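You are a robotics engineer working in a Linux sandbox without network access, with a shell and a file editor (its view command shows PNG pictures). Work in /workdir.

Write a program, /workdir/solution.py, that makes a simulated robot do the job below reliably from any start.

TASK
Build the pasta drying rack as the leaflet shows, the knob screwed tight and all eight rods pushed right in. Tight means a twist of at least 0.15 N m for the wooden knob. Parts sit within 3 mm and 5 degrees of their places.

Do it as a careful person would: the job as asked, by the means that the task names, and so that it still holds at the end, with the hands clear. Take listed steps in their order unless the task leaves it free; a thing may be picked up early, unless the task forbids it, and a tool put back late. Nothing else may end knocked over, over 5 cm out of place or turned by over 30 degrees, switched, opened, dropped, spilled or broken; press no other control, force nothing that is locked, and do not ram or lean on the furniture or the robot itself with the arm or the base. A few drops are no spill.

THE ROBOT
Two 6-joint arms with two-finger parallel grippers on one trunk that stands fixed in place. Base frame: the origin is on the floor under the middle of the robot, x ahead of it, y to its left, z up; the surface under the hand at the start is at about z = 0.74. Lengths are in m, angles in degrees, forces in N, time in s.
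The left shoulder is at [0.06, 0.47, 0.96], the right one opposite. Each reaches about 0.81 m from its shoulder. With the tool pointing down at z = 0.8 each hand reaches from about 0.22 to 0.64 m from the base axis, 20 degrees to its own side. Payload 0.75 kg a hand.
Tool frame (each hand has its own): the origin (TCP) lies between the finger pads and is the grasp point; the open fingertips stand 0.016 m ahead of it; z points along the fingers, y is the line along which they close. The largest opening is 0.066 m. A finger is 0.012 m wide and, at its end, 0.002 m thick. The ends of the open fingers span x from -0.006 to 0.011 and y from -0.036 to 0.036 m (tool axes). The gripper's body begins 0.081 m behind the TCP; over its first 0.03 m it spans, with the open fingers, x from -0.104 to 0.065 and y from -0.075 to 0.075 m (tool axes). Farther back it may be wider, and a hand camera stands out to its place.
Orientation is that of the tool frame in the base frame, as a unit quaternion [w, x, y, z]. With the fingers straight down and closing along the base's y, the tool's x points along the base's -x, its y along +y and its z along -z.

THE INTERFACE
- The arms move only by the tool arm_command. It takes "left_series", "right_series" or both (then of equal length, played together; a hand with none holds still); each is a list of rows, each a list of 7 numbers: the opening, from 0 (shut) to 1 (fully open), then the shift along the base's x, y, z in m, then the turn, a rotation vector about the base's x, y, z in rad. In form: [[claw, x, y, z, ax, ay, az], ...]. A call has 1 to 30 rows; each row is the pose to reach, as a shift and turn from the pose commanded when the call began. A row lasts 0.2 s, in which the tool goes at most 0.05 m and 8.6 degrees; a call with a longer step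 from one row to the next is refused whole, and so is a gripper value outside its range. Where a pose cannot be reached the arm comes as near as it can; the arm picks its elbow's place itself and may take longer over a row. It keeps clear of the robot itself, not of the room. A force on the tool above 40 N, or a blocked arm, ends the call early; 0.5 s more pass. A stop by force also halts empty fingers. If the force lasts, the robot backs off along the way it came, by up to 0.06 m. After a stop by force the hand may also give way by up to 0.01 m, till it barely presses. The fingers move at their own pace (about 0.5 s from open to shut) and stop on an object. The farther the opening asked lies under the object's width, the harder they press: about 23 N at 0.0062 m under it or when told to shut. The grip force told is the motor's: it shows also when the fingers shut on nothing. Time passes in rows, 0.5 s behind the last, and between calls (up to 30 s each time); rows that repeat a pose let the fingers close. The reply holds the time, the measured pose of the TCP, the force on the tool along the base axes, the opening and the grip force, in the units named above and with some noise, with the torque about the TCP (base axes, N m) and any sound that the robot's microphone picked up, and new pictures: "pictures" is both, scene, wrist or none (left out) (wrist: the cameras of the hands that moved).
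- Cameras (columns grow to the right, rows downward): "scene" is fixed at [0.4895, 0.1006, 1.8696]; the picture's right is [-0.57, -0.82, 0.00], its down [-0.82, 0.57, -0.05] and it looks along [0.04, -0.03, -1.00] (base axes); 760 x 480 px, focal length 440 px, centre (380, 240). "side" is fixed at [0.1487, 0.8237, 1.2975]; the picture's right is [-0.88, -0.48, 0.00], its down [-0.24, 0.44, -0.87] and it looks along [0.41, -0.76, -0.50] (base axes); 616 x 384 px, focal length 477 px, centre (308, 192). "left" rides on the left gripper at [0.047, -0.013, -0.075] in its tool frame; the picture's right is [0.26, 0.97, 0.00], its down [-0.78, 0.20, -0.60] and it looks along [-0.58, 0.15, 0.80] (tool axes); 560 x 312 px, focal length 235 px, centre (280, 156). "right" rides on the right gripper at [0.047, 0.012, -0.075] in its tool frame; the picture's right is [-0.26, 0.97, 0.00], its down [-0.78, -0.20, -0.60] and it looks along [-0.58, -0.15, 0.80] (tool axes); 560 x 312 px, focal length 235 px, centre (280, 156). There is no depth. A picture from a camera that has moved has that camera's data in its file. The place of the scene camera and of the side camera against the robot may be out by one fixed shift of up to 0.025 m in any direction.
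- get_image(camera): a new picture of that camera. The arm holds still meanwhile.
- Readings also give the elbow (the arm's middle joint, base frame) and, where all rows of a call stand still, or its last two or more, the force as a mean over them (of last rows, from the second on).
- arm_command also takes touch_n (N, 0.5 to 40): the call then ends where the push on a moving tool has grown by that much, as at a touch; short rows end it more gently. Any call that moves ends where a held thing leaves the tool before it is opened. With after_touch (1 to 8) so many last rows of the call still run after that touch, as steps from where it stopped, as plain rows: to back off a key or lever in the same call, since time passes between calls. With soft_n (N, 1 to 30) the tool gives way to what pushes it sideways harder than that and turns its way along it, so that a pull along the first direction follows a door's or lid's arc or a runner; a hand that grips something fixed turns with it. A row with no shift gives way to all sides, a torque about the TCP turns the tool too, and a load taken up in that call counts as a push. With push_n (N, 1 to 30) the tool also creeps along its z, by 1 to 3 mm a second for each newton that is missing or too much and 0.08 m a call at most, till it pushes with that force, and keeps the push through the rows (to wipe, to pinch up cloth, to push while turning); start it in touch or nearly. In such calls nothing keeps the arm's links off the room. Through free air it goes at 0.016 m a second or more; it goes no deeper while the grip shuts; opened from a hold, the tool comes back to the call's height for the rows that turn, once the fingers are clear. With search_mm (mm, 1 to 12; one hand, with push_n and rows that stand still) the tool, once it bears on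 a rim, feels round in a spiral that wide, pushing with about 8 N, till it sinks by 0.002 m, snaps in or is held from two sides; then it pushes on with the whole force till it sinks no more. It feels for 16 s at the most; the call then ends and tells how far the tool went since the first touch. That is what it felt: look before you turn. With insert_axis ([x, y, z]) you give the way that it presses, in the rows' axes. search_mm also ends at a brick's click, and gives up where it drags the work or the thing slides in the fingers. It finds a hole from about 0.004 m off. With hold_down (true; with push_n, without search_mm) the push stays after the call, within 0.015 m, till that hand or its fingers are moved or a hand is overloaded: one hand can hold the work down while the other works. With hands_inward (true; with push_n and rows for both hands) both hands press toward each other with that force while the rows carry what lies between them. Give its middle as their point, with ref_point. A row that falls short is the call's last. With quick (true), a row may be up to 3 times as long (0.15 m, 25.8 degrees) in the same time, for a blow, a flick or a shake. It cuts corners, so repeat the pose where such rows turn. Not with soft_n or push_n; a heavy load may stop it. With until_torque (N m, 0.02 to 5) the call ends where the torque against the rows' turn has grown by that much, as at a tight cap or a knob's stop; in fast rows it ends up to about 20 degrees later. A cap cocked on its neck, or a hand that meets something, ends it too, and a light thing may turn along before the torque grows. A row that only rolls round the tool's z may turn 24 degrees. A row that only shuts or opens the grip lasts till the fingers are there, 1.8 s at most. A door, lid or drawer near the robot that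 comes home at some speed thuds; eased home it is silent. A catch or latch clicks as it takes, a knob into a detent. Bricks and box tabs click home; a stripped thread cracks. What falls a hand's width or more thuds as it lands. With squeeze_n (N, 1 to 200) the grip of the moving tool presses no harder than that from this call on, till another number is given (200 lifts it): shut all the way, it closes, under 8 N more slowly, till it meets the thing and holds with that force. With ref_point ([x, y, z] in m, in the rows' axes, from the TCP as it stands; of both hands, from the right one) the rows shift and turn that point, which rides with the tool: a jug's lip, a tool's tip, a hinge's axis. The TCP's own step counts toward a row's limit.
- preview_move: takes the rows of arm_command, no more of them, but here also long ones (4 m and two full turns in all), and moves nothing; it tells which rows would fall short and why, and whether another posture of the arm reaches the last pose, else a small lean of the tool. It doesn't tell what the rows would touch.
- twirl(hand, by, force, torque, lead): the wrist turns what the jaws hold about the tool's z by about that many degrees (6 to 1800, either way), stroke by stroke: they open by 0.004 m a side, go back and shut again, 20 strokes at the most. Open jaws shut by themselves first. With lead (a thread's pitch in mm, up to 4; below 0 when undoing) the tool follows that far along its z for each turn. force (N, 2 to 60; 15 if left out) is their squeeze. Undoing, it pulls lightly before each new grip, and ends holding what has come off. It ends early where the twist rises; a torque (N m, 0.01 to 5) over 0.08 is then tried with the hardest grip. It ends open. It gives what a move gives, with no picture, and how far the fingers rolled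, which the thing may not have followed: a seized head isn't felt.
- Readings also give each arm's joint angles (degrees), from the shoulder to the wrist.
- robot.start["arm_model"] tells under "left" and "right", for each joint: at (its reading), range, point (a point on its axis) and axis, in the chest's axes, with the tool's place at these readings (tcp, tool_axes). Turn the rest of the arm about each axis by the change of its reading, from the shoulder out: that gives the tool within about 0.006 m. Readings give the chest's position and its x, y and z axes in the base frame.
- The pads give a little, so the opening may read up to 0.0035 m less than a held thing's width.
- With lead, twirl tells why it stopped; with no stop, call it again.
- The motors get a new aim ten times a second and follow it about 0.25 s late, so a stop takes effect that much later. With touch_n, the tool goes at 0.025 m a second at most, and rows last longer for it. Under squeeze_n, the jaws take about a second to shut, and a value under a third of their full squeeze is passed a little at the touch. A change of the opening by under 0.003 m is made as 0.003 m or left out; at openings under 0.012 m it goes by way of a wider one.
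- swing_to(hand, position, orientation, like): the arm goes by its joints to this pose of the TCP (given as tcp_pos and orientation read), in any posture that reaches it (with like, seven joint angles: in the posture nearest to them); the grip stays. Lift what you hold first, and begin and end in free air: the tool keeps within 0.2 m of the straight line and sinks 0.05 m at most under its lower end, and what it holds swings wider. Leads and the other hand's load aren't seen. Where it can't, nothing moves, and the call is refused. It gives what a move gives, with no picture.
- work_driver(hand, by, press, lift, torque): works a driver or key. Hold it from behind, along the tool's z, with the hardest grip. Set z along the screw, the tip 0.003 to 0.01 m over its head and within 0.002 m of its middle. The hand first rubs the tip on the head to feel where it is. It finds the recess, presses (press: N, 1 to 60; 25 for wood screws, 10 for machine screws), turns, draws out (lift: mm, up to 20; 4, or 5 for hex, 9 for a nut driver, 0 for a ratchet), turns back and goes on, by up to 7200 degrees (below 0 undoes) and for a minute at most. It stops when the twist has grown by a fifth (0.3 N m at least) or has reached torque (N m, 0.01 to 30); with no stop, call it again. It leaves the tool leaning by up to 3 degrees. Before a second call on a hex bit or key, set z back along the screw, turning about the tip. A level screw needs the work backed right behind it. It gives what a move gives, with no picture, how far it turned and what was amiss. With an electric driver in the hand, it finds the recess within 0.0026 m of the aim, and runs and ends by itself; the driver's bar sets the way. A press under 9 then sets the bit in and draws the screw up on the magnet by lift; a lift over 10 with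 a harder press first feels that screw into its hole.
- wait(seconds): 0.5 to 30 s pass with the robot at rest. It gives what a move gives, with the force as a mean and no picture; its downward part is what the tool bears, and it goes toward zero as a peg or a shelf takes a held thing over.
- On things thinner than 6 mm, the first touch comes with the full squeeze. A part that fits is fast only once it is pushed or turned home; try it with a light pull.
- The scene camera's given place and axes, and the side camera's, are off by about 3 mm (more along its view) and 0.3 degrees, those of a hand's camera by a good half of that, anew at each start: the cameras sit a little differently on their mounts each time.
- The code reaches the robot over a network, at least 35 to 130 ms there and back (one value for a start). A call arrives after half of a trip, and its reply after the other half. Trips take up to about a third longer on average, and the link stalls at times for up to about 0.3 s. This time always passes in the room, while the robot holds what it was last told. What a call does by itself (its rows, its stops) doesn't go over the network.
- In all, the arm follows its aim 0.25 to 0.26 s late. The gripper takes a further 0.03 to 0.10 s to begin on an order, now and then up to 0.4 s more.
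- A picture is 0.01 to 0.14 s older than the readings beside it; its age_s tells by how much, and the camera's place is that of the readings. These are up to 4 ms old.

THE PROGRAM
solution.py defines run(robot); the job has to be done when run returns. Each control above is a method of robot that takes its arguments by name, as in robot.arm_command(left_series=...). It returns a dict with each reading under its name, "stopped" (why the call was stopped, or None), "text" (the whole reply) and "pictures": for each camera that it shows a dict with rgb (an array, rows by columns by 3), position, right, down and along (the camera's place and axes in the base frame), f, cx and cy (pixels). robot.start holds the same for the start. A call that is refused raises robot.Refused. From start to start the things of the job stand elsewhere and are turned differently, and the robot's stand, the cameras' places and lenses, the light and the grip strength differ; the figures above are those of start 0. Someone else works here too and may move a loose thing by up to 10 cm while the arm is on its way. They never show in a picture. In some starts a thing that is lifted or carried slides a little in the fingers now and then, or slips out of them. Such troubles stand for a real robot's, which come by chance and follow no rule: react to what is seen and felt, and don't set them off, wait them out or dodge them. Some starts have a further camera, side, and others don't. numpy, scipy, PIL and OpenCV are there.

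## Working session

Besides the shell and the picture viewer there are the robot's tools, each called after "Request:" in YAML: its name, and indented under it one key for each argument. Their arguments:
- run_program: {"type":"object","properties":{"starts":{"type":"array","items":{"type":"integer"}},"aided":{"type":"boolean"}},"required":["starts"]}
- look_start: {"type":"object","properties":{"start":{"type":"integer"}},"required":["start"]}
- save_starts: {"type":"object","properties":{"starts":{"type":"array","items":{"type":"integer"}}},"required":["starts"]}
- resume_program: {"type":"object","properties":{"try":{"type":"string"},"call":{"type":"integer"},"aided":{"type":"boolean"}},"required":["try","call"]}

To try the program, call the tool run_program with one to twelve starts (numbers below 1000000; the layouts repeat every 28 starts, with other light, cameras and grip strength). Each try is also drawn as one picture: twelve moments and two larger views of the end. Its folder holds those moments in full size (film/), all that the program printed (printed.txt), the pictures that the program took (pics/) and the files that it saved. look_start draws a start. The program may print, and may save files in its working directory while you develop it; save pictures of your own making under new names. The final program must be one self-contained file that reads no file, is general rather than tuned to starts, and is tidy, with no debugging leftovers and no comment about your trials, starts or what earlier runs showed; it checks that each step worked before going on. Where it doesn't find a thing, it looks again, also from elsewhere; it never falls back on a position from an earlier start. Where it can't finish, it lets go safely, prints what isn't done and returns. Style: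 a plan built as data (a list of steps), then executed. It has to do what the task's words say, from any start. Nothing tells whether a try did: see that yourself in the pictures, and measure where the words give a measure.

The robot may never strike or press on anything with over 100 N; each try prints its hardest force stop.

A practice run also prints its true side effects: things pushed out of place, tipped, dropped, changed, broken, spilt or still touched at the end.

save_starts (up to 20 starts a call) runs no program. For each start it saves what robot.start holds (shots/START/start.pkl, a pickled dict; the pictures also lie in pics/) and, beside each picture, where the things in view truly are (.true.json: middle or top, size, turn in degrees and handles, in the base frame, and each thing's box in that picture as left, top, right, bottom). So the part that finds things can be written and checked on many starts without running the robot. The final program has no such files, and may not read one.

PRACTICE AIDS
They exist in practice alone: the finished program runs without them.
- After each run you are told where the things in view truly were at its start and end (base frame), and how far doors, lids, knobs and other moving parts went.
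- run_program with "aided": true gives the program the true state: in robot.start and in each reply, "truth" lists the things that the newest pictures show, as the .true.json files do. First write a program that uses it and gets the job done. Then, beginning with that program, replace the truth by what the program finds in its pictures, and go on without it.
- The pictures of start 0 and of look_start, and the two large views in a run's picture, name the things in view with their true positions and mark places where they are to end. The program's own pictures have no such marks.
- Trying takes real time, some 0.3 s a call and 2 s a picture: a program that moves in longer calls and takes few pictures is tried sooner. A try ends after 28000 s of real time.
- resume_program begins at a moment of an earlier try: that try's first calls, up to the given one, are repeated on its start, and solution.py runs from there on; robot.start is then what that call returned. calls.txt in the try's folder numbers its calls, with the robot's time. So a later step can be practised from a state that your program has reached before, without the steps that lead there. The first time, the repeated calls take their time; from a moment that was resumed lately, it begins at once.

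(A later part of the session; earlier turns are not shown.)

```bash
cd /workdir; cat dev/src/00_base.py dev/src/10_arm.py
```

```text
import contextlib
import copy
import functools
import itertools

import cv2
import numpy as np
from scipy.spatial.transform import Rotation

DEG = np.pi / 180
EX, EY, UP = np.eye(3)
HANDS = ("left", "right")


class Trouble(Exception):
    """A step did not work."""


# ---------------------------------------------------------------- geometry

def rx(a):
    c, s = np.cos(a), np.sin(a)
    return np.array([[1, 0, 0], [0, c, -s], [0, s, c]])


def ry(a):
    c, s = np.cos(a), np.sin(a)
    return np.array([[c, 0, s], [0, 1, 0], [-s, 0, c]])


def rz(a):
    c, s = np.cos(a), np.sin(a)
    return np.array([[c, -s, 0], [s, c, 0], [0, 0, 1]])


def norm(v):
    return float(np.linalg.norm(v))


def unit(v):
    v = np.asarray(v, float)
    return v / np.maximum(np.linalg.norm(v, axis=-1, keepdims=True), 1e-12)


def turn(vector):
    return cv2.Rodrigues(np.asarray(vector, float))[0]


def rotvec(rot):
    return Rotation.from_matrix(rot).as_rotvec()


def wrap(angle, period=2 * np.pi):
    return (angle + period / 2) % period - period / 2


def heading(v):
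    return float(np.arctan2(v[1], v[0]))


def level_distance(a, b):
    return norm((a - b)[:2])


def skew(v):
    return np.array([[0, -v[2], v[1]], [v[2], 0, -v[0]], [-v[1], v[0], 0]])


class Pose:
    """A place p and axes R."""

    def __init__(self, p=(0, 0, 0), R=None):
        self.p = np.array(p, float)
        self.R = np.eye(3) if R is None else np.array(R, float)

    def __matmul__(self, other):
        return Pose(self.p + self.R @ other.p, self.R @ other.R)

    def __call__(self, points):
        return np.asarray(points, float) @ self.R.T + self.p

    def local(self, points):
        return (np.asarray(points, float) - self.p) @ self.R

    def inv(self):
        return Pose(-self.p @ self.R, self.R.T)

    def shifted(self, shift):
        return Pose(self.p + shift, self.R)

    def swung(self, pivot, vector):
        """Turned about the pivot by the rotation vector."""
        return Pose(pivot + turn(vector) @ (self.p - pivot), turn(vector) @ self.R)

    def nudged(self, step):
        """Shifted and turned along its own axes."""
        return self @ Pose(step[:3], turn(step[3:]))

    def step_to(self, other):
        return np.r_[self.local(other.p), rotvec(self.R.T @ other.R)]

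    def towards(self, other, share):
        return self.nudged(self.step_to(other) * share)

    @property
    def yaw(self):
        return heading(self.R[:, 0])

    @property
    def lean(self):
        return float(np.arccos(np.clip(self.R[2, 2], -1, 1)))


def tool_axes(azimuth, tilt, roll=0.0):
    """Fingers tilted from straight down towards the azimuth; roll 0 has the camera below."""
    return rz(azimuth) @ ry(np.pi - tilt) @ rz(roll)


# ---------------------------------------------------------------- the arms

MOVING_JOINTS = [0, 1, 3, 4, 5, 6]
FULL_OPENING = 0.066
STIFFNESS = np.array([160, 265, 300, 70, 130, 20])


class Chain:
    """Kinematics of one arm, from the robot's own arm model."""

    def __init__(self, start, hand):
        model = start["arm_model"][hand]
        points = np.array(model["point"]) + np.round(start["chest position"], 3)
        self.shoulder = points[1]
        self.sense = model["axis"][0][2]
        upper = points[3] - points[1]
        self.upper = norm(upper)
        self.fore = norm(points[5] - points[3])
        self.hand = norm(np.array(model["tcp"]) - model["point"][5])
        self.crook = np.arcsin(upper[:2] @ rz(self.sense * model["at"][0] * DEG)[:2, 0] / self.upper)
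        self.crook -= model["at"][1] * DEG
        self.low, self.high = np.array(model["range"])[MOVING_JOINTS].T * DEG

    def frames(self, q):
        """The tool's pose, a point on each joint's axis, and the axes."""
        waist = rz(self.sense * q[0])
        elbow = self.shoulder + waist @ ry(q[1] + self.crook)[:, 2] * self.upper
        fore = waist @ ry(q[1] + q[2])
        wrist = elbow + fore[:, 2] * self.fore
        rolled = fore @ rz(self.sense * q[3])
        R = rolled @ ry(q[4]) @ rz(self.sense * q[5])
        points = np.array([self.shoulder, self.shoulder, elbow, wrist, wrist, wrist])
        axes = np.array([self.sense * UP, waist[:, 1], waist[:, 1], self.sense * fore[:, 2],
                         rolled[:, 1], self.sense * R[:, 2]])
        return Pose(wrist + R[:, 2] * self.hand, R), points, axes

    def pose(self, q):
        return self.frames(q)[0]

    def jacobian(self, q, point):
        _, points, axes = self.frames(q)
        return np.hstack([np.cross(axes, point - points), axes]).T

    def posture(self, pose):
        """The joint angles that reach the pose with the elbow up and the wrist bent forward; or None."""
        wrist = pose.p - pose.R[:, 2] * self.hand - self.shoulder
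        reach = norm(wrist)
        if not 0.1 < reach < self.upper + self.fore - 0.002:
            return None
        azimuth = heading(wrist)
        slope = np.arccos(wrist[2] / reach)
        upper = slope - np.arccos((self.upper ** 2 + reach ** 2 - self.fore ** 2) / (2 * self.upper * reach))
        fore = slope + np.arccos((self.fore ** 2 + reach ** 2 - self.upper ** 2) / (2 * self.fore * reach))
        M = (rz(azimuth) @ ry(fore)).T @ pose.R
        q = np.array([self.sense * azimuth, upper - self.crook, fore - upper + self.crook,
                      self.sense * np.arctan2(M[1, 2], M[0, 2]), np.arccos(np.clip(M[2, 2], -1, 1)),
                      self.sense * np.arctan2(M[2, 1], -M[2, 0])])
        return q if np.all(q > self.low) and np.all(q < self.high) else None

    def slack(self, q):
        """How far each joint sags under the arm's weight, and half the width of its friction band."""
        pose, points, axes = self.frames(q)
        centres = np.array([0.3 * points[1] + 0.7 * points[2], (points[2] + points[3]) / 2,
                            points[3] + 0.09 * pose.R[:, 2]])
        weights = np.outer([7.8, 6.9, 8.8], -UP)
        shoulder = np.cross(centres - points[1], weights).sum(0) @ axes[1]
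        elbow = np.cross(centres[1:] - points[2], weights[1:]).sum(0) @ axes[2]
        sag = np.array([0, 0.19 * shoulder, 0.09 * elbow, 0, 0.05, 0])
        band = np.array([0.17, 0.6 + 0.08 * abs(shoulder), 0.45, 0.42, 0.25, 0.35])
        return sag * DEG, band * DEG


class Arm:
    """One arm, moved in true coordinates: its joints' zero errors, sag and friction are allowed for."""

    def __init__(self, link, hand):
        self.link, self.name = link, hand
        self.chain = Chain(link.reading, hand)
        self.zero = np.zeros(6)
        self.shift = np.zeros(3)
        self.trim = {1: np.zeros(6), -1: np.zeros(6)}
        self.command = self.read_pose()
        self.grip = 1.0
        self.force = np.zeros(3)
        self.aim = self.q

    def read(self, what):
        return np.array(self.link.reading[f"{self.name}_{what}"], float)

    def read_q(self):
        q = self.read("joint angles")[MOVING_JOINTS] * DEG
        place = self.read("tcp_pos")
        J = self.chain.jacobian(q, place)[:3]
        return q + J.T @ np.linalg.solve(J @ J.T + 0.01 * np.eye(3), place - self.chain.pose(q).p)

    def read_pose(self):
        return self.chain.pose(self.read_q())

    @property
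    def q(self):
        return self.read_q() + self.zero

    @property
    def pose(self):
        return self.tool(self.q)

    @property
    def target(self):
        return self.tool(self.aim)

    @property
    def opening(self):
        return float(self.read("opening"))

    def tool(self, q):
        return self.chain.pose(q).shifted(self.shift)

    def correct(self, errors):
        """Takes in newly found errors of the joints' zeros and of the arm's place."""
        self.zero, self.aim, self.shift = self.zero + errors[:6], self.aim + errors[:6], self.shift + errors[6:]

    def rest(self):
        """Takes where the arm is as where it should be."""
        self.force, self.aim = np.zeros(3), self.q
        pose, like = self.chain.pose(self.lead(self.aim, np.zeros(6))), np.insert(self.read_q() / DEG, 2, 0.0)
        x, y, z, w = Rotation.from_matrix(pose.R).as_quat().tolist()
        try:
            self.link.call("swing_to", hand=self.name, position=pose.p.tolist(), orientation=[w, x, y, z], like=like.tolist())
            self.command = pose
        except Trouble:
            self.command = self.read_pose()

    def posture(self, pose):
        return self.chain.posture(pose.shifted(-self.shift))

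    def solve(self, pose):
        q = self.posture(pose)
        if q is None:
            raise Trouble(f"the {self.name} hand cannot reach there")
        return q

    def lead(self, q, way):
        """The joint command that brings the joints to q when they come in the given directions."""
        sag, band = self.chain.slack(q)
        trim = np.where(way > 0, self.trim[1], np.where(way < 0, self.trim[-1], (self.trim[1] + self.trim[-1]) / 2))
        strain = self.force @ self.chain.jacobian(q, self.chain.pose(q).p)[:3] / STIFFNESS if self.force.any() else 0
        return q - self.zero - sag + way * band + trim + strain

    def send(self, commands, **options):
        """Plays joint commands as rows, in as many calls as they need; tells whether a torque ended them."""
        rows, last = [], self.command
        for pose in map(self.chain.pose, commands):
            step = last.step_to(pose)
            rolling = norm(step[:3]) < 1e-6 and norm(step[3:5]) < 1e-6
            count = int(max(norm(step[:3]) / 0.048, norm(step[3:]) / ((23 if rolling else 8.3) * DEG))) + 1
            rows += [last.towards(pose, (i + 1) / count) for i in range(count)]
            last = pose
        while rows:
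            part, rows = rows[:30], rows[30:]
            series = [[self.grip, *(pose.p - self.command.p), *rotvec(pose.R @ self.command.R.T)] for pose in part]
            stop = self.link.call("arm_command", **{self.name + "_series": np.array(series).tolist()}, **options)["stopped"]
            self.command = part[-1]
            if stop:
                self.rest()
                if "torque" in stop and options:
                    return True
                raise Trouble(f"the {self.name} arm was {stop}")
        return False

    def follow(self, path, free=True):
        """Goes through the true joint angles of the path and comes to rest inside the friction band."""
        commands, way, last = [], np.zeros(6), self.q if free else self.aim
        turned = last
        for q in path:
            ahead = np.where(np.abs(q - last) > 0.03 * DEG, np.sign(q - last), way)
            turned, way, last = np.where(ahead == way, turned, last), ahead, q
            commands.append(self.lead(q, way))
        self.aim = path[-1]
        self.send(commands + commands[-1:] * 2 + [self.lead(self.aim, np.zeros(6))])
        servo_log(self, path, way, turned, free)
        miss = np.clip(self.aim - self.q, -0.5 * DEG, 0.5 * DEG) * free * (np.abs(self.aim - turned) > 0.7 * DEG)
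        for side in (1, -1):
            self.trim[side] = np.clip(self.trim[side] + 0.4 * miss * (way == side), -0.7 * DEG, 0.7 * DEG)

    def line(self, pose, pace):
        """Joint angles along the straight way to the pose."""
        begin = self.target
        step = begin.step_to(pose)
        count = int(max(norm(step[:3]) / pace, norm(step[3:]) / (pace * 5))) + 1
        path = [self.solve(begin.towards(pose, (i + 1) / count)) for i in range(count)]
        if np.abs(np.diff([self.aim] + path, axis=0)).max() > 45 * DEG:
            raise Trouble(f"the {self.name} arm cannot go straight there")
        return path

    def glide(self, pose, pace=0.01):
        self.force = np.zeros(3)
        self.follow(self.line(pose, pace))

    def press(self, pose, force=(0, 0, 0), pace=0.003):
        """Glides while in touch with something, leaning on it with the force."""
        self.force = np.array(force, float)
        self.follow(self.line(pose, pace), free=False)

    def settle(self, pose, within, way=None, point=(0, 0, 0), tries=4):
        """Comes to the pose along the way, with a new run-up while the tool's point ends too far to the side."""
        level = way is not None and abs(way[2]) < 0.5
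        run_up = -0.015 * pose.R[:, 2] if way is None else 0.008 * UP - 0.015 * way
        run_up *= next((share for share in (1, 0.6) if self.posture(pose.shifted(share * run_up)) is not None), 0.3)
        way = pose.R[:, 2] if way is None else way
        for attempt in range(tries):
            if attempt or norm(self.target.p - pose.p) < 0.008:
                if level:
                    self.glide(self.target.shifted(-0.019 * way))
                self.glide(pose.shifted(run_up))
            self.glide(pose, 0.005)
            miss = self.pose(point) - pose(point)
            if norm(np.cross(miss, way)) < within and abs(miss @ way) < 2.5 * within:
                break
        note("settle", attempt, miss * 1e3)

    def roll(self, angle, pace, **options):
        """Turns the last joint alone to the angle; tells whether a torque ended the turn."""
        way = np.r_[np.zeros(5), np.sign(angle - self.aim[5])]
        angles = np.linspace(self.aim[5], angle, int(abs(angle - self.aim[5]) / pace) + 2)[1:]
        path = [np.r_[self.aim[:5], each] for each in angles]
        self.aim = path[-1]
        return self.send([self.lead(q, way) for q in path], **options)

    def set_opening(self, width):
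        self.grip = float(np.clip(width / FULL_OPENING, 0, 1))
        if self.link.call("arm_command", **{self.name + "_series": [[self.grip, 0, 0, 0, 0, 0, 0]] * 2})["stopped"]:
            self.rest()


class Link:
    """The robot, with its newest readings."""

    def __init__(self, robot):
        self.robot = robot
        self.reading = dict(robot.start)

    def call(self, control, **arguments):
        try:
            reply = getattr(self.robot, control)(**arguments)
        except self.robot.Refused as refusal:
            raise Trouble(f"{control} was refused: {refusal}") from None
        self.reading.update(reply)
        return reply
```

```bash
cd /workdir; cat dev/src/20_shapes.py dev/src/30_fit.py
```

```text
# ---------------------------------------------------------------- what the parts look like

BEVEL = 0.0002


def placed(pose, boxes):
    return [(pose @ at, half) for at, half in boxes]


class Shape:
    """The edges of a thing and boxes round its bulk, in its own axes."""

    def __init__(self):
        self.edges, self.sharp = np.zeros((0, 4, 3)), np.zeros(0, bool)
        self.solids, self.bulk = [], []

    def line(self, a, b, face, other_face, sharp=True):
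        """An edge between two faces; one that is not sharp shows only where it is the outline."""
        self.edges = np.append(self.edges, [[a, b, face, other_face]], 0)
        self.sharp = np.append(self.sharp, sharp)
        return self

    def fill(self, at, half, core=1.0):
        """A box round some of the bulk; its core hides what lies behind it."""
        self.bulk.append((at, np.array(half)))
        self.solids.append((at, np.array(half) * core))
        return self

    def box(self, hx, hy, low, high, at=Pose()):
        self.fill(at @ Pose((0, 0, (low + high) / 2)), (hx, hy, (high - low) / 2))
        hx, hy = hx - BEVEL, hy - BEVEL
        corners = [(hx, hy), (-hx, hy), (-hx, -hy), (hx, -hy)]
        sides = np.array([EY, -EX, -EY, EX]) @ at.R.T
        up = at.R[:, 2]
        for i, (a, b) in enumerate(zip(corners, corners[1:] + corners[:1])):
            self.line(at((*a, high)), at((*b, high)), sides[i], up)
            self.line(at((*a, low)), at((*a, high)), sides[i], sides[i - 1])
            self.line(at((*a, low)), at((*b, low)), sides[i], -up)
        return self

    def rim(self, at, radius, corners):
        """The mouth of a hole, seen from the side that the z of 'at' points to."""
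        angles = (np.arange(corners + 1) + 0.5) * 2 * np.pi / corners
        points = at(np.c_[np.cos(angles), np.sin(angles), 0 * angles] * radius / np.cos(np.pi / corners))
            self.line(a, b, at.R[:, 2], at.R[:, 2])
        return self

    def lathe(self, profile, facets=24):
        """A turned piece, from its radii and heights going up."""
        points = np.array([(0, 0, profile[0][1])] + [(r, 0, z) for r, z in profile] + [(0, 0, profile[-1][1])])
        normals = unit(np.cross(EY, np.diff(points, axis=0)))
        for angle, i in itertools.product(np.arange(facets) * 2 * np.pi / facets, range(1, len(profile) + 1)):
            here, before, between, after = (rz(angle + step * np.pi / facets) for step in (0, -1, 1, 2))
            self.line(here @ points[i], after @ points[i], between @ normals[i - 1], between @ normals[i],
                      sharp=normals[i - 1] @ normals[i] < 0.7)
            if i < len(profile):
                self.line(here @ points[i], here @ points[i + 1], before @ normals[i], between @ normals[i], sharp=False)
        for ((r, low), (s, high)), angle in itertools.product(zip(profile, profile[1:]), np.arange(3) * np.pi / 3):
            half = np.array([0.87 * min(r, s), 0.5 * min(r, s), (high - low) / 2 + 0.0003])
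            self.solids.append((Pose((0, 0, (low + high) / 2), rz(angle)), half))
        radius, low, high = points[:, 0].max(), profile[0][1], profile[-1][1]
        self.bulk.append((Pose((0, 0, (low + high) / 2)), np.array([radius, radius, (high - low) / 2])))
        return self

    def add(self, shape, at):
        self.edges = np.append(self.edges, np.concatenate([at(shape.edges[:, :2]), shape.edges[:, 2:] @ at.R.T], 1), 0)
        self.sharp = np.append(self.sharp, shape.sharp)
        self.solids += placed(at, shape.solids)
        self.bulk += placed(at, shape.bulk)
        return self

    def outline(self, eye, gap):
        """Points on the edges that face the eye, 'gap' radians apart, their directions, and the points per edge."""
        sight = unit(eye - self.edges[:, 0])
        one, other = (sight * self.edges[:, 2]).sum(1), (sight * self.edges[:, 3]).sum(1)
        a, b = self.edges[np.where(self.sharp, np.maximum(one, other) > 0.04, one * other < 0), :2].transpose(1, 0, 2)
        sight = eye - (a + b) / 2
        counts = np.minimum(np.linalg.norm(np.cross(b - a, sight), axis=1) / (sight ** 2).sum(1) / gap, 60)
        ends = np.cumsum(counts)
        marks = np.arange(0.5, counts.sum())
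        edge = np.searchsorted(ends, marks)
        share = (ends[edge] - marks) / counts[edge]
        return b[edge] + (a - b)[edge] * share[:, None], unit(b - a)[edge], np.maximum(counts[edge], 4)


FOOT_HALF, FOOT_HEIGHT, SOCKET_HALF = 0.075, 0.024, 0.0094
POST_HALF, TENON_HALF, TENON_LENGTH, NECK_HALF = 0.012, 0.009, 0.019, 0.007
POST_SHOULDER, NECK_TOP, STUD_TOP, STUD_RADIUS = 0.165, 0.236, 0.251, 0.0024
HOLDER_HALF, HOLDER_HEIGHT = 0.04, 0.03
HUB_HALF, HUB_HEIGHT, BORE_HALF, ROD_HOLE = 0.03, 0.026, 0.0078, 0.0063
SPACER_HALF, SPACER_HEIGHT = 0.014, 0.022
KNOB_PROFILE = [(0.0102, 0), (0.0102, 0.007), (0.0146, 0.012), (0.0159, 0.017), (0.016, 0.0243), (0.0119, 0.031)]
ROD_RADIUS, ROD_LENGTH, ROD_DEPTH, ROD_REST_HEIGHT, ROD_PITCH = 0.006, 0.17, 0.017, 0.02, 0.04
ROD_END = [(ROD_RADIUS, ROD_LENGTH / 2 - 0.003), (ROD_RADIUS - 0.0015, ROD_LENGTH / 2)]


def bored(half, height, bore_turn=0.0):
    shape = Shape().box(half, half, 0, height)
    shape.rim(Pose((0, 0, height), rz(bore_turn)), BORE_HALF, 4)
    return shape.rim(Pose((0, 0, 0), rz(bore_turn) @ rx(np.pi)), BORE_HALF, 4)


def rod_hole(i):
    """The mouth of a hub's i-th hole, with z pointing out of it."""
    return Pose(R=rz(i * np.pi / 2)) @ Pose((HUB_HALF, 0, HUB_HEIGHT / 2), ry(np.pi / 2))


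def hub_shape(bore_turn):
    shape = bored(HUB_HALF, HUB_HEIGHT, bore_turn)
    for i in range(4):
        shape.rim(rod_hole(i), ROD_HOLE, 16)
    return shape


def finger_shape(opening):
    """The finger edges that the hand's own camera sees against the room."""
    shape = Shape()
    lines = np.array([[(5.8, 1.9, 23.2), (12.7, 14.7, -9.2)], [(3.7, 1.65, 20.85), (-1.7, 1.55, 20.55)],
                      [(-3.4, 1.4, 22.2), (-16.1, 4.7, -14.9)]]) / 1000
    for side, (a, b) in itertools.product((1, -1), lines + opening / 2 * EY):
        shape.line(a * (1, side, 1), b * (1, side, 1), -UP, -UP)
    return shape


FINGER_HULLS = [
    np.array([(7, 0.5, 23), (-5.5, 0.5, 23), (7, 3, 23), (-5.5, 3, 23), (20, 27, -40), (20, 5, -40),
              (-24, 6, -40), (-24, 27, -40), (-34, 6, -70), (-34, 27, -70)]) / 1000,
    np.array([(x, y, z) for x, z in ((20, -36), (24.5, -44), (24.5, -51), (21, -58), (15, -70), (0, -70))
              for y in (6, 28)]) / 1000]

SHAPES = {
    "foot": Shape().box(FOOT_HALF, FOOT_HALF, 0, FOOT_HEIGHT).rim(Pose((0, 0, FOOT_HEIGHT)), SOCKET_HALF, 4),
    "holder": Shape().box(HOLDER_HALF, HOLDER_HALF, 0, HOLDER_HEIGHT),
    "post": Shape().box(TENON_HALF, TENON_HALF, -TENON_LENGTH, 0).box(POST_HALF, POST_HALF, 0, POST_SHOULDER)
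                   .box(NECK_HALF, NECK_HALF, POST_SHOULDER, NECK_TOP)
                   .lathe([(STUD_RADIUS, NECK_TOP + 0.002), (STUD_RADIUS, STUD_TOP)], 12),
    "pale hub": hub_shape(0),
    "dark hub": hub_shape(np.pi / 4),
    "spacer": bored(SPACER_HALF, SPACER_HEIGHT),
    "knob": Shape().lathe(KNOB_PROFILE),
    "rod": Shape().lathe([(r, -z) for r, z in ROD_END[::-1]] + ROD_END),
    "leaflet": Shape().box(0.002, 0.21, 0, 0.32, Pose(R=ry(35 * DEG)))
                      .fill(Pose(R=ry(35 * DEG)) @ Pose((0.025, 0, 0.16)), (0.035, 0.218, 0.17), 0.05),
    "rest": Shape().fill(Pose((0, 0, 0.002)), (0.065, 0.08, 0.002))
                   .fill(Pose((0.06, 0, 0.009)), (0.006, 0.08, 0.009), 0.5)
                   .fill(Pose((-0.06, 0, 0.009)), (0.006, 0.08, 0.009), 0.5),
}
IN_HOLDER = Pose((0, 0, HOLDER_HEIGHT))
ON_REST = [Pose((0, (i - 1.5) * ROD_PITCH, ROD_REST_HEIGHT), ry(np.pi / 2)) for i in range(4)]
SHAPES["post in holder"] = Shape().add(SHAPES["holder"], Pose()).add(SHAPES["post"], IN_HOLDER)
SHAPES["rods on rest"] = functools.reduce(lambda shape, at: shape.add(SHAPES["rod"], at), ON_REST, Shape())


# ---------------------------------------------------------------- fitting shapes to pictures

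TINTING = np.array([[1 / 3, 1, 0], [1 / 3, -1, 1], [1 / 3, 0, -1]], np.float32)


class Unknown:
    """Numbers to be found, each with the spread that is expected of it."""

    def __init__(self, spread):
        self.spread = np.maximum(np.array(spread, float), 1e-7)
        self.value = np.zeros(len(self.spread))
        self.expected = np.zeros(len(self.spread))
        self.doubt = np.diag(self.spread ** 2)


def spread(across, along, tip, spin):
    """Spread of a pose: shifts across and along its z in mm, turns across and about its z in degrees."""
    return np.r_[np.array([across, across, along]) / 1000, np.array([tip, tip, spin]) * DEG]


def carried(offset):
    """Turns a small step of a pose into the step of what is fixed to it at this offset."""
    return np.block([[offset.R.T, -offset.R.T @ skew(offset.p)], [np.zeros((3, 3)), offset.R.T]])


class Guess:
    """A pose that depends on unknowns, and on the pose of a parent if it has one."""

    def __init__(self, base, own=None, parent=None, terms=()):
        self.base, self.parent = base, parent
        self.own = None if own is None else Unknown(own)
        self.terms = list(terms) + ([] if own is None else [(self.own, np.eye(6))])

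    def relative(self):
        return self.base.nudged(sum((M @ unknown.value for unknown, M in self.terms), np.zeros(6)))

    def pose(self):
        return self.relative() if self.parent is None else self.parent.pose() @ self.relative()

    def dependence(self):
        if self.parent is None:
            return self.terms
        return self.terms + [(unknown, carried(self.relative()) @ M) for unknown, M in self.parent.dependence()]


def hidden(eye, points, solids):
    """Which points lie behind or in one of the boxes."""
    blocked = np.zeros(len(points), bool)
    for at, half in solids:
        start, way = at.local(eye), (points - eye) @ at.R
        way = np.where(np.abs(way) < 1e-9, 1e-9, way)
        near, far = (0.0003 - half - start) / way, (half - 0.0003 - start) / way
        enter, leave = np.minimum(near, far).max(1), np.maximum(near, far).min(1)
        blocked |= (enter < leave) & (enter < 1) & (enter > 0)
    return blocked


class View:
    """One picture and the pose of its camera."""

    def __init__(self, picture, camera):
        self.image = cv2.GaussianBlur(picture["rgb"].astype(np.float32), (0, 0), 0.7)
        self.f = picture["f"]
        self.centre = np.array([picture["cx"], picture["cy"]]) - 0.5
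        self.camera = camera
        self.clear = np.zeros(self.image.shape[:2], np.uint8)
        self.clear[3:-3, 3:-3] = 1
        self.solids, self.hands, self.maps = [], {}, {}
        dx, dy = (cv2.Sobel(self.image, cv2.CV_32F, *order, scale=0.125) for order in ((1, 0), (0, 1)))
        self.tensor = [cv2.GaussianBlur((a * b).sum(2), (0, 0), 0.8) for a, b in ((dx, dx), (dx, dy), (dy, dy))]
        self.grain = max(2.0, 1.3 * float(np.sqrt(np.median(self.tensor[0] + self.tensor[2]))))

    def project(self, points, camera=None):
        seen = (camera or self.camera).local(points)
        return seen[..., :2] / np.maximum(seen[..., 2:], 1e-3) * self.f + self.centre

    def rays(self, pixels):
        pixels = np.atleast_2d(pixels)
        return np.c_[(pixels - self.centre) / self.f, np.ones(len(pixels))] @ self.camera.R.T

    def shows(self, pixels):
        rows, columns = self.clear.shape
        return self.clear[np.clip(pixels[..., 1] + 0.5, 0, rows - 1).astype(int),
                          np.clip(pixels[..., 0] + 0.5, 0, columns - 1).astype(int)] > 0

    def mask_fingers(self, tool, opening):
        covered = np.zeros_like(self.clear)
        for hull, side in itertools.product(FINGER_HULLS, (1, -1)):
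            pixels = self.project(tool((hull + opening / 2 * EY) * (1, side, 1)))
            cv2.fillConvexPoly(covered, cv2.convexHull(np.round(pixels).astype(np.int32)), 1)
        self.clear &= 1 - cv2.dilate(covered, np.ones((5, 5), np.uint8))

    def edge_map(self, reach):
        """For eight directions, how near each pixel is to an edge across that direction."""
        if reach not in self.maps:
            xx, xy, yy = self.tensor
            layers = []
            for angle in np.arange(8) * np.pi / 8:
                lead = np.maximum(np.cos(2 * angle) * (xx - yy) + np.sin(2 * angle) * 2 * xy - 0.6 * (xx + yy), 0) * 2.5
                layer = (lead / (lead + (2 * self.grain) ** 2) * self.clear).astype(np.float32)
                if reach > 1:
                    layer = cv2.dilate(cv2.blur(layer, (3, 3)), np.ones((reach | 1, reach | 1), np.uint8))
                    layer = cv2.GaussianBlur(layer, (0, 0), reach / 2.5)
                layer = np.where(self.clear > 0, layer, 0.6 * layer + 0.15)
                layers.append(layer.astype(np.float16))
            self.maps[reach] = np.array(layers)
        return self.maps[reach]

    def find_edges(self, pixels, normals, reach):
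        """How far along each normal the likeliest edge lies, and how clear it is."""
        steps = np.arange(-reach - 1, reach + 1.01, 0.5)
        along = normals[:, ::-1] * (1, -1)
        profile = 0
        for offset in (-1.5, 0, 1.5):
            grid = ((pixels + offset * along)[:, None] + normals[:, None] * steps[:, None]).astype(np.float32)
            profile = profile + cv2.remap(self.image, grid[..., 0], grid[..., 1], cv2.INTER_LINEAR,
                                          borderMode=cv2.BORDER_REPLICATE) / 3
        slope = np.linalg.norm(profile[:, 2:] - profile[:, :-2], axis=2)
        before, here, after = slope[:, :-2], slope[:, 1:-1], slope[:, 2:]
        clarity = here ** 2 / (here ** 2 + (1.5 * self.grain) ** 2) * ((here >= before) & (here > after))
        k = (clarity * here ** 0.25 * np.exp(-0.5 * (steps[2:-2] / (0.6 * reach)) ** 2)).argmax(1)
        pick = np.arange(len(k)), k
        bend = np.minimum(before[pick] - 2 * here[pick] + after[pick], -1e-6)
        distance = steps[2:-2][k] + np.clip(0.25 * (before[pick] - after[pick]) / bend, -0.5, 0.5)
        return distance, clarity[pick] * self.shows(pixels + normals * distance[:, None])


def rod_evidence(view, pose, steps):
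    """For each of the steps along a rod's axis, how much the view's edges and colours speak for the rod's being there."""
    axis = pose(np.outer(steps, UP))
    side = unit(np.cross(pose.R[:, 2], view.camera.p - axis))[:, None]
    angles = np.array([-90, 90, -40, -20, 0, 20, 40])[:, None] * DEG
    points = axis[:, None] + ROD_RADIUS * (np.cos(angles) * np.cross(side, pose.R[:, 2]) + np.sin(angles) * side)
    pixels = view.project(points).astype(np.float32)
    shown = view.shows(pixels) & (view.camera.local(points)[..., 2] > 0.015)
    shown &= ~hidden(view.camera.p, points.reshape(-1, 3), view.solids).reshape(shown.shape)
    along = np.gradient(pixels[:, 4], axis=0)
    distance, clarity = view.find_edges(pixels[:, :2].reshape(-1, 2), np.repeat(unit(along)[:, ::-1] * (1, -1), 2, 0), 2)
    support = np.full(shown.shape, 0.4)
    support[:, :2] = (clarity * np.exp(-0.5 * distance ** 2)).reshape(-1, 2)
    colours = np.log(cv2.remap(view.image, pixels[..., 0], pixels[..., 1], cv2.INTER_LINEAR) + 8) @ TINTING
    for end, line in itertools.product((1, -1), range(2, 7)):
        sure, half = np.nonzero(shown[:, line] & (np.abs(steps) < 0.06))[0][::end][-20:], steps * end >= 0
        if len(sure) > 5:
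            apart = (colours[half, line] - np.median(colours[sure, line], 0)) / (0.25, 0.05, 0.06)
            support[half, line] = np.exp(-0.5 * (apart ** 2).sum(1))
    return ((support - 0.4) * shown) @ np.repeat([1 / 2, 1 / 5], (2, 5)) * np.minimum(np.linalg.norm(along, axis=1), 1.5)


class Fit:
    """Finds the unknowns for which the shapes' edges lie on the pictures' edges.

    Each sighting is (view, guess of its camera, [(name, shape, guess of its pose), ...]).
    """

    def __init__(self, sightings):
        self.sightings = sightings
        self.slots, size = {}, 0
        for _, camera, bodies in sightings:
            for guess in [camera] + [body[2] for body in bodies]:
                for unknown, _ in guess.dependence():
                    if unknown not in self.slots:
                        self.slots[unknown] = slice(size, size + len(unknown.spread))
                        size += len(unknown.spread)
        self.spread = np.concatenate([unknown.spread for unknown in self.slots])
        self.random = np.random.default_rng(0)
        self.match, self.seen, self.score = {}, {}, 0.0

    def get(self):
        return np.concatenate([unknown.value - unknown.expected for unknown in self.slots]) / self.spread

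    def put(self, x):
        for unknown, slot in self.slots.items():
            unknown.value = unknown.expected + x[slot] * unknown.spread

    def samples(self, view, camera, bodies, gap):
        """Visible edge points: pixels, normals, their change with the unknowns, body names, points per edge."""
        eye = camera.pose()
        poses = [guess.pose() for _, _, guess in bodies]
        solids = view.solids + [(pose @ at, half) for pose, body in zip(poses, bodies) for at, half in body[1].solids]
        found = []
        for (name, shape, guess), pose in zip(bodies, poses):
            local, ways, counts = shape.outline(pose.local(eye.p), gap / view.f)
            points = pose(local)
            keep = (eye.local(points)[:, 2] > 0.015) & view.shows(view.project(points, eye))
            keep[keep] = ~hidden(eye.p, points[keep], solids)
            local, ways, counts, seen = local[keep], ways[keep], counts[keep], eye.local(points[keep])
            lens = np.zeros((len(seen), 2, 3))
            lens[:, 0, 0] = lens[:, 1, 1] = 1
            lens[:, :, 2] = -seen[:, :2] / seen[:, 2:]
            lens *= view.f / seen[:, 2, None, None]
            moved = lens @ (eye.R.T @ pose.R)
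            by_body = np.concatenate([moved, np.cross(local[:, None], moved)], 2)
            by_camera = -np.concatenate([lens, np.cross(seen[:, None], lens)], 2)
            J = np.zeros((len(seen), 2, len(self.spread)))
            for change, source in ((by_body, guess), (by_camera, camera)):
                for unknown, M in source.dependence():
                    J[..., self.slots[unknown]] += change @ (M * unknown.spread)
            normals = unit(np.einsum("nij,nj->ni", moved, ways))[:, ::-1] * (1, -1)
            found.append((view.project(points[keep], eye), normals, J, np.full(len(seen), name), counts))
        return [np.concatenate(column) for column in zip(*found)]

    def refine(self, reaches=(4, 3, 2, 2)):
        x = self.get()
        for reach in reaches:
            rows = []
            for view, camera, bodies in self.sightings:
                pixels, normals, J, names, counts = self.samples(view, camera, bodies, 3)
                if len(pixels):
                    rows.append((*view.find_edges(pixels, normals, reach), np.einsum("ni,nij->nj", normals, J), names, counts))
            if not rows:
                self.match, self.seen, self.score = {}, {}, -np.inf
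                return self
            distance, clarity, J, names, counts = (np.concatenate(column) for column in zip(*rows))
            step, width = np.zeros(len(x)), reach / 3.5
            for _ in range(6):
                weight = clarity ** 2 / (1 + ((distance - J @ step) / width) ** 2) ** 2 / (0.4 * width ** 2 + 0.02 * counts)
                H = J.T @ (J * weight[:, None]) + np.eye(len(x))
                step = np.linalg.solve(H, J.T @ (weight * distance) - x)
            x = x + step
            self.put(x)
        agree = clarity * np.exp(-0.5 * ((distance - J @ step) / 0.7) ** 2)
        self.match = {name: float(agree[names == name].mean()) for name in set(names)}
        self.seen = {name: float(agree[names == name].sum()) for name in set(names)}
        self.score = float((agree - 0.25).sum() - x @ x / 2)
        doubt = np.linalg.inv(H) * np.outer(self.spread, self.spread)
        for unknown, slot in self.slots.items():
            unknown.doubt = doubt[slot, slot]
        return self

    def candidates(self, count):
        """A few different values of the unknowns that suit the pictures, by a narrowing random search."""
        x0 = self.get()
        parts = [(view, *self.samples(view, camera, bodies, 5)[:3]) for view, camera, bodies in self.sightings]
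        parts = [part for part in parts if len(part[1])]
        if not parts:
            return []
        J = np.concatenate([np.einsum("ni,nij->nj", part[2], part[3]) for part in parts])
        gains, axes = np.linalg.eigh(J.T @ J / len(J))
        gains = np.sqrt(np.maximum(gains, 1e-9))
        swarm = self.random.normal(size=(2500, len(x0))) * self.random.uniform(0.3, 1.3, (2500, 1))
        for reach in [r for r in (16, 8, 4) if r < gains[-1]] + [4, 2, 2, 1]:
            score = -(swarm ** 2).sum(1) / 2
            for view, pixels, normals, slope in parts:
                layers = view.edge_map(reach)
                moved = pixels + 0.5 + ((swarm - x0) @ slope.reshape(-1, len(x0)).T).reshape(len(swarm), -1, 2)
                layer = np.round(np.arctan2(normals[:, 1], normals[:, 0]) / (np.pi / 8)).astype(int) % 8
                score += layers[layer, np.clip(moved[..., 1], 0, layers.shape[1] - 1).astype(int),
                                np.clip(moved[..., 0], 0, layers.shape[2] - 1).astype(int)].sum(1, dtype=np.float32)
            swarm, best = swarm[np.argsort(-score)[:400]], []
            while len(swarm) and len(best) < 24:
                best.append(swarm[0])
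                swarm = swarm[np.linalg.norm((swarm - swarm[0]) @ axes * gains, axis=1) > 0.6 * reach + 0.6]
            best = np.array(best)
            jitter = self.random.normal(size=(1200, len(x0))) * np.minimum(0.5, 0.4 * reach / gains) @ axes.T
            swarm = np.vstack([best, best[(len(best) * self.random.random(1200) ** 2).astype(int)] + jitter])
        return list(best[:count])

    def search(self, count=4):
        results = []
        for x in [self.get()] + self.candidates(count):
            self.put(x)
            results.append((self.refine((4, 2.5, 2)).score, self.get()))
        self.put(max(results, key=lambda result: result[0])[1])
        return self.refine((2, 2))
```

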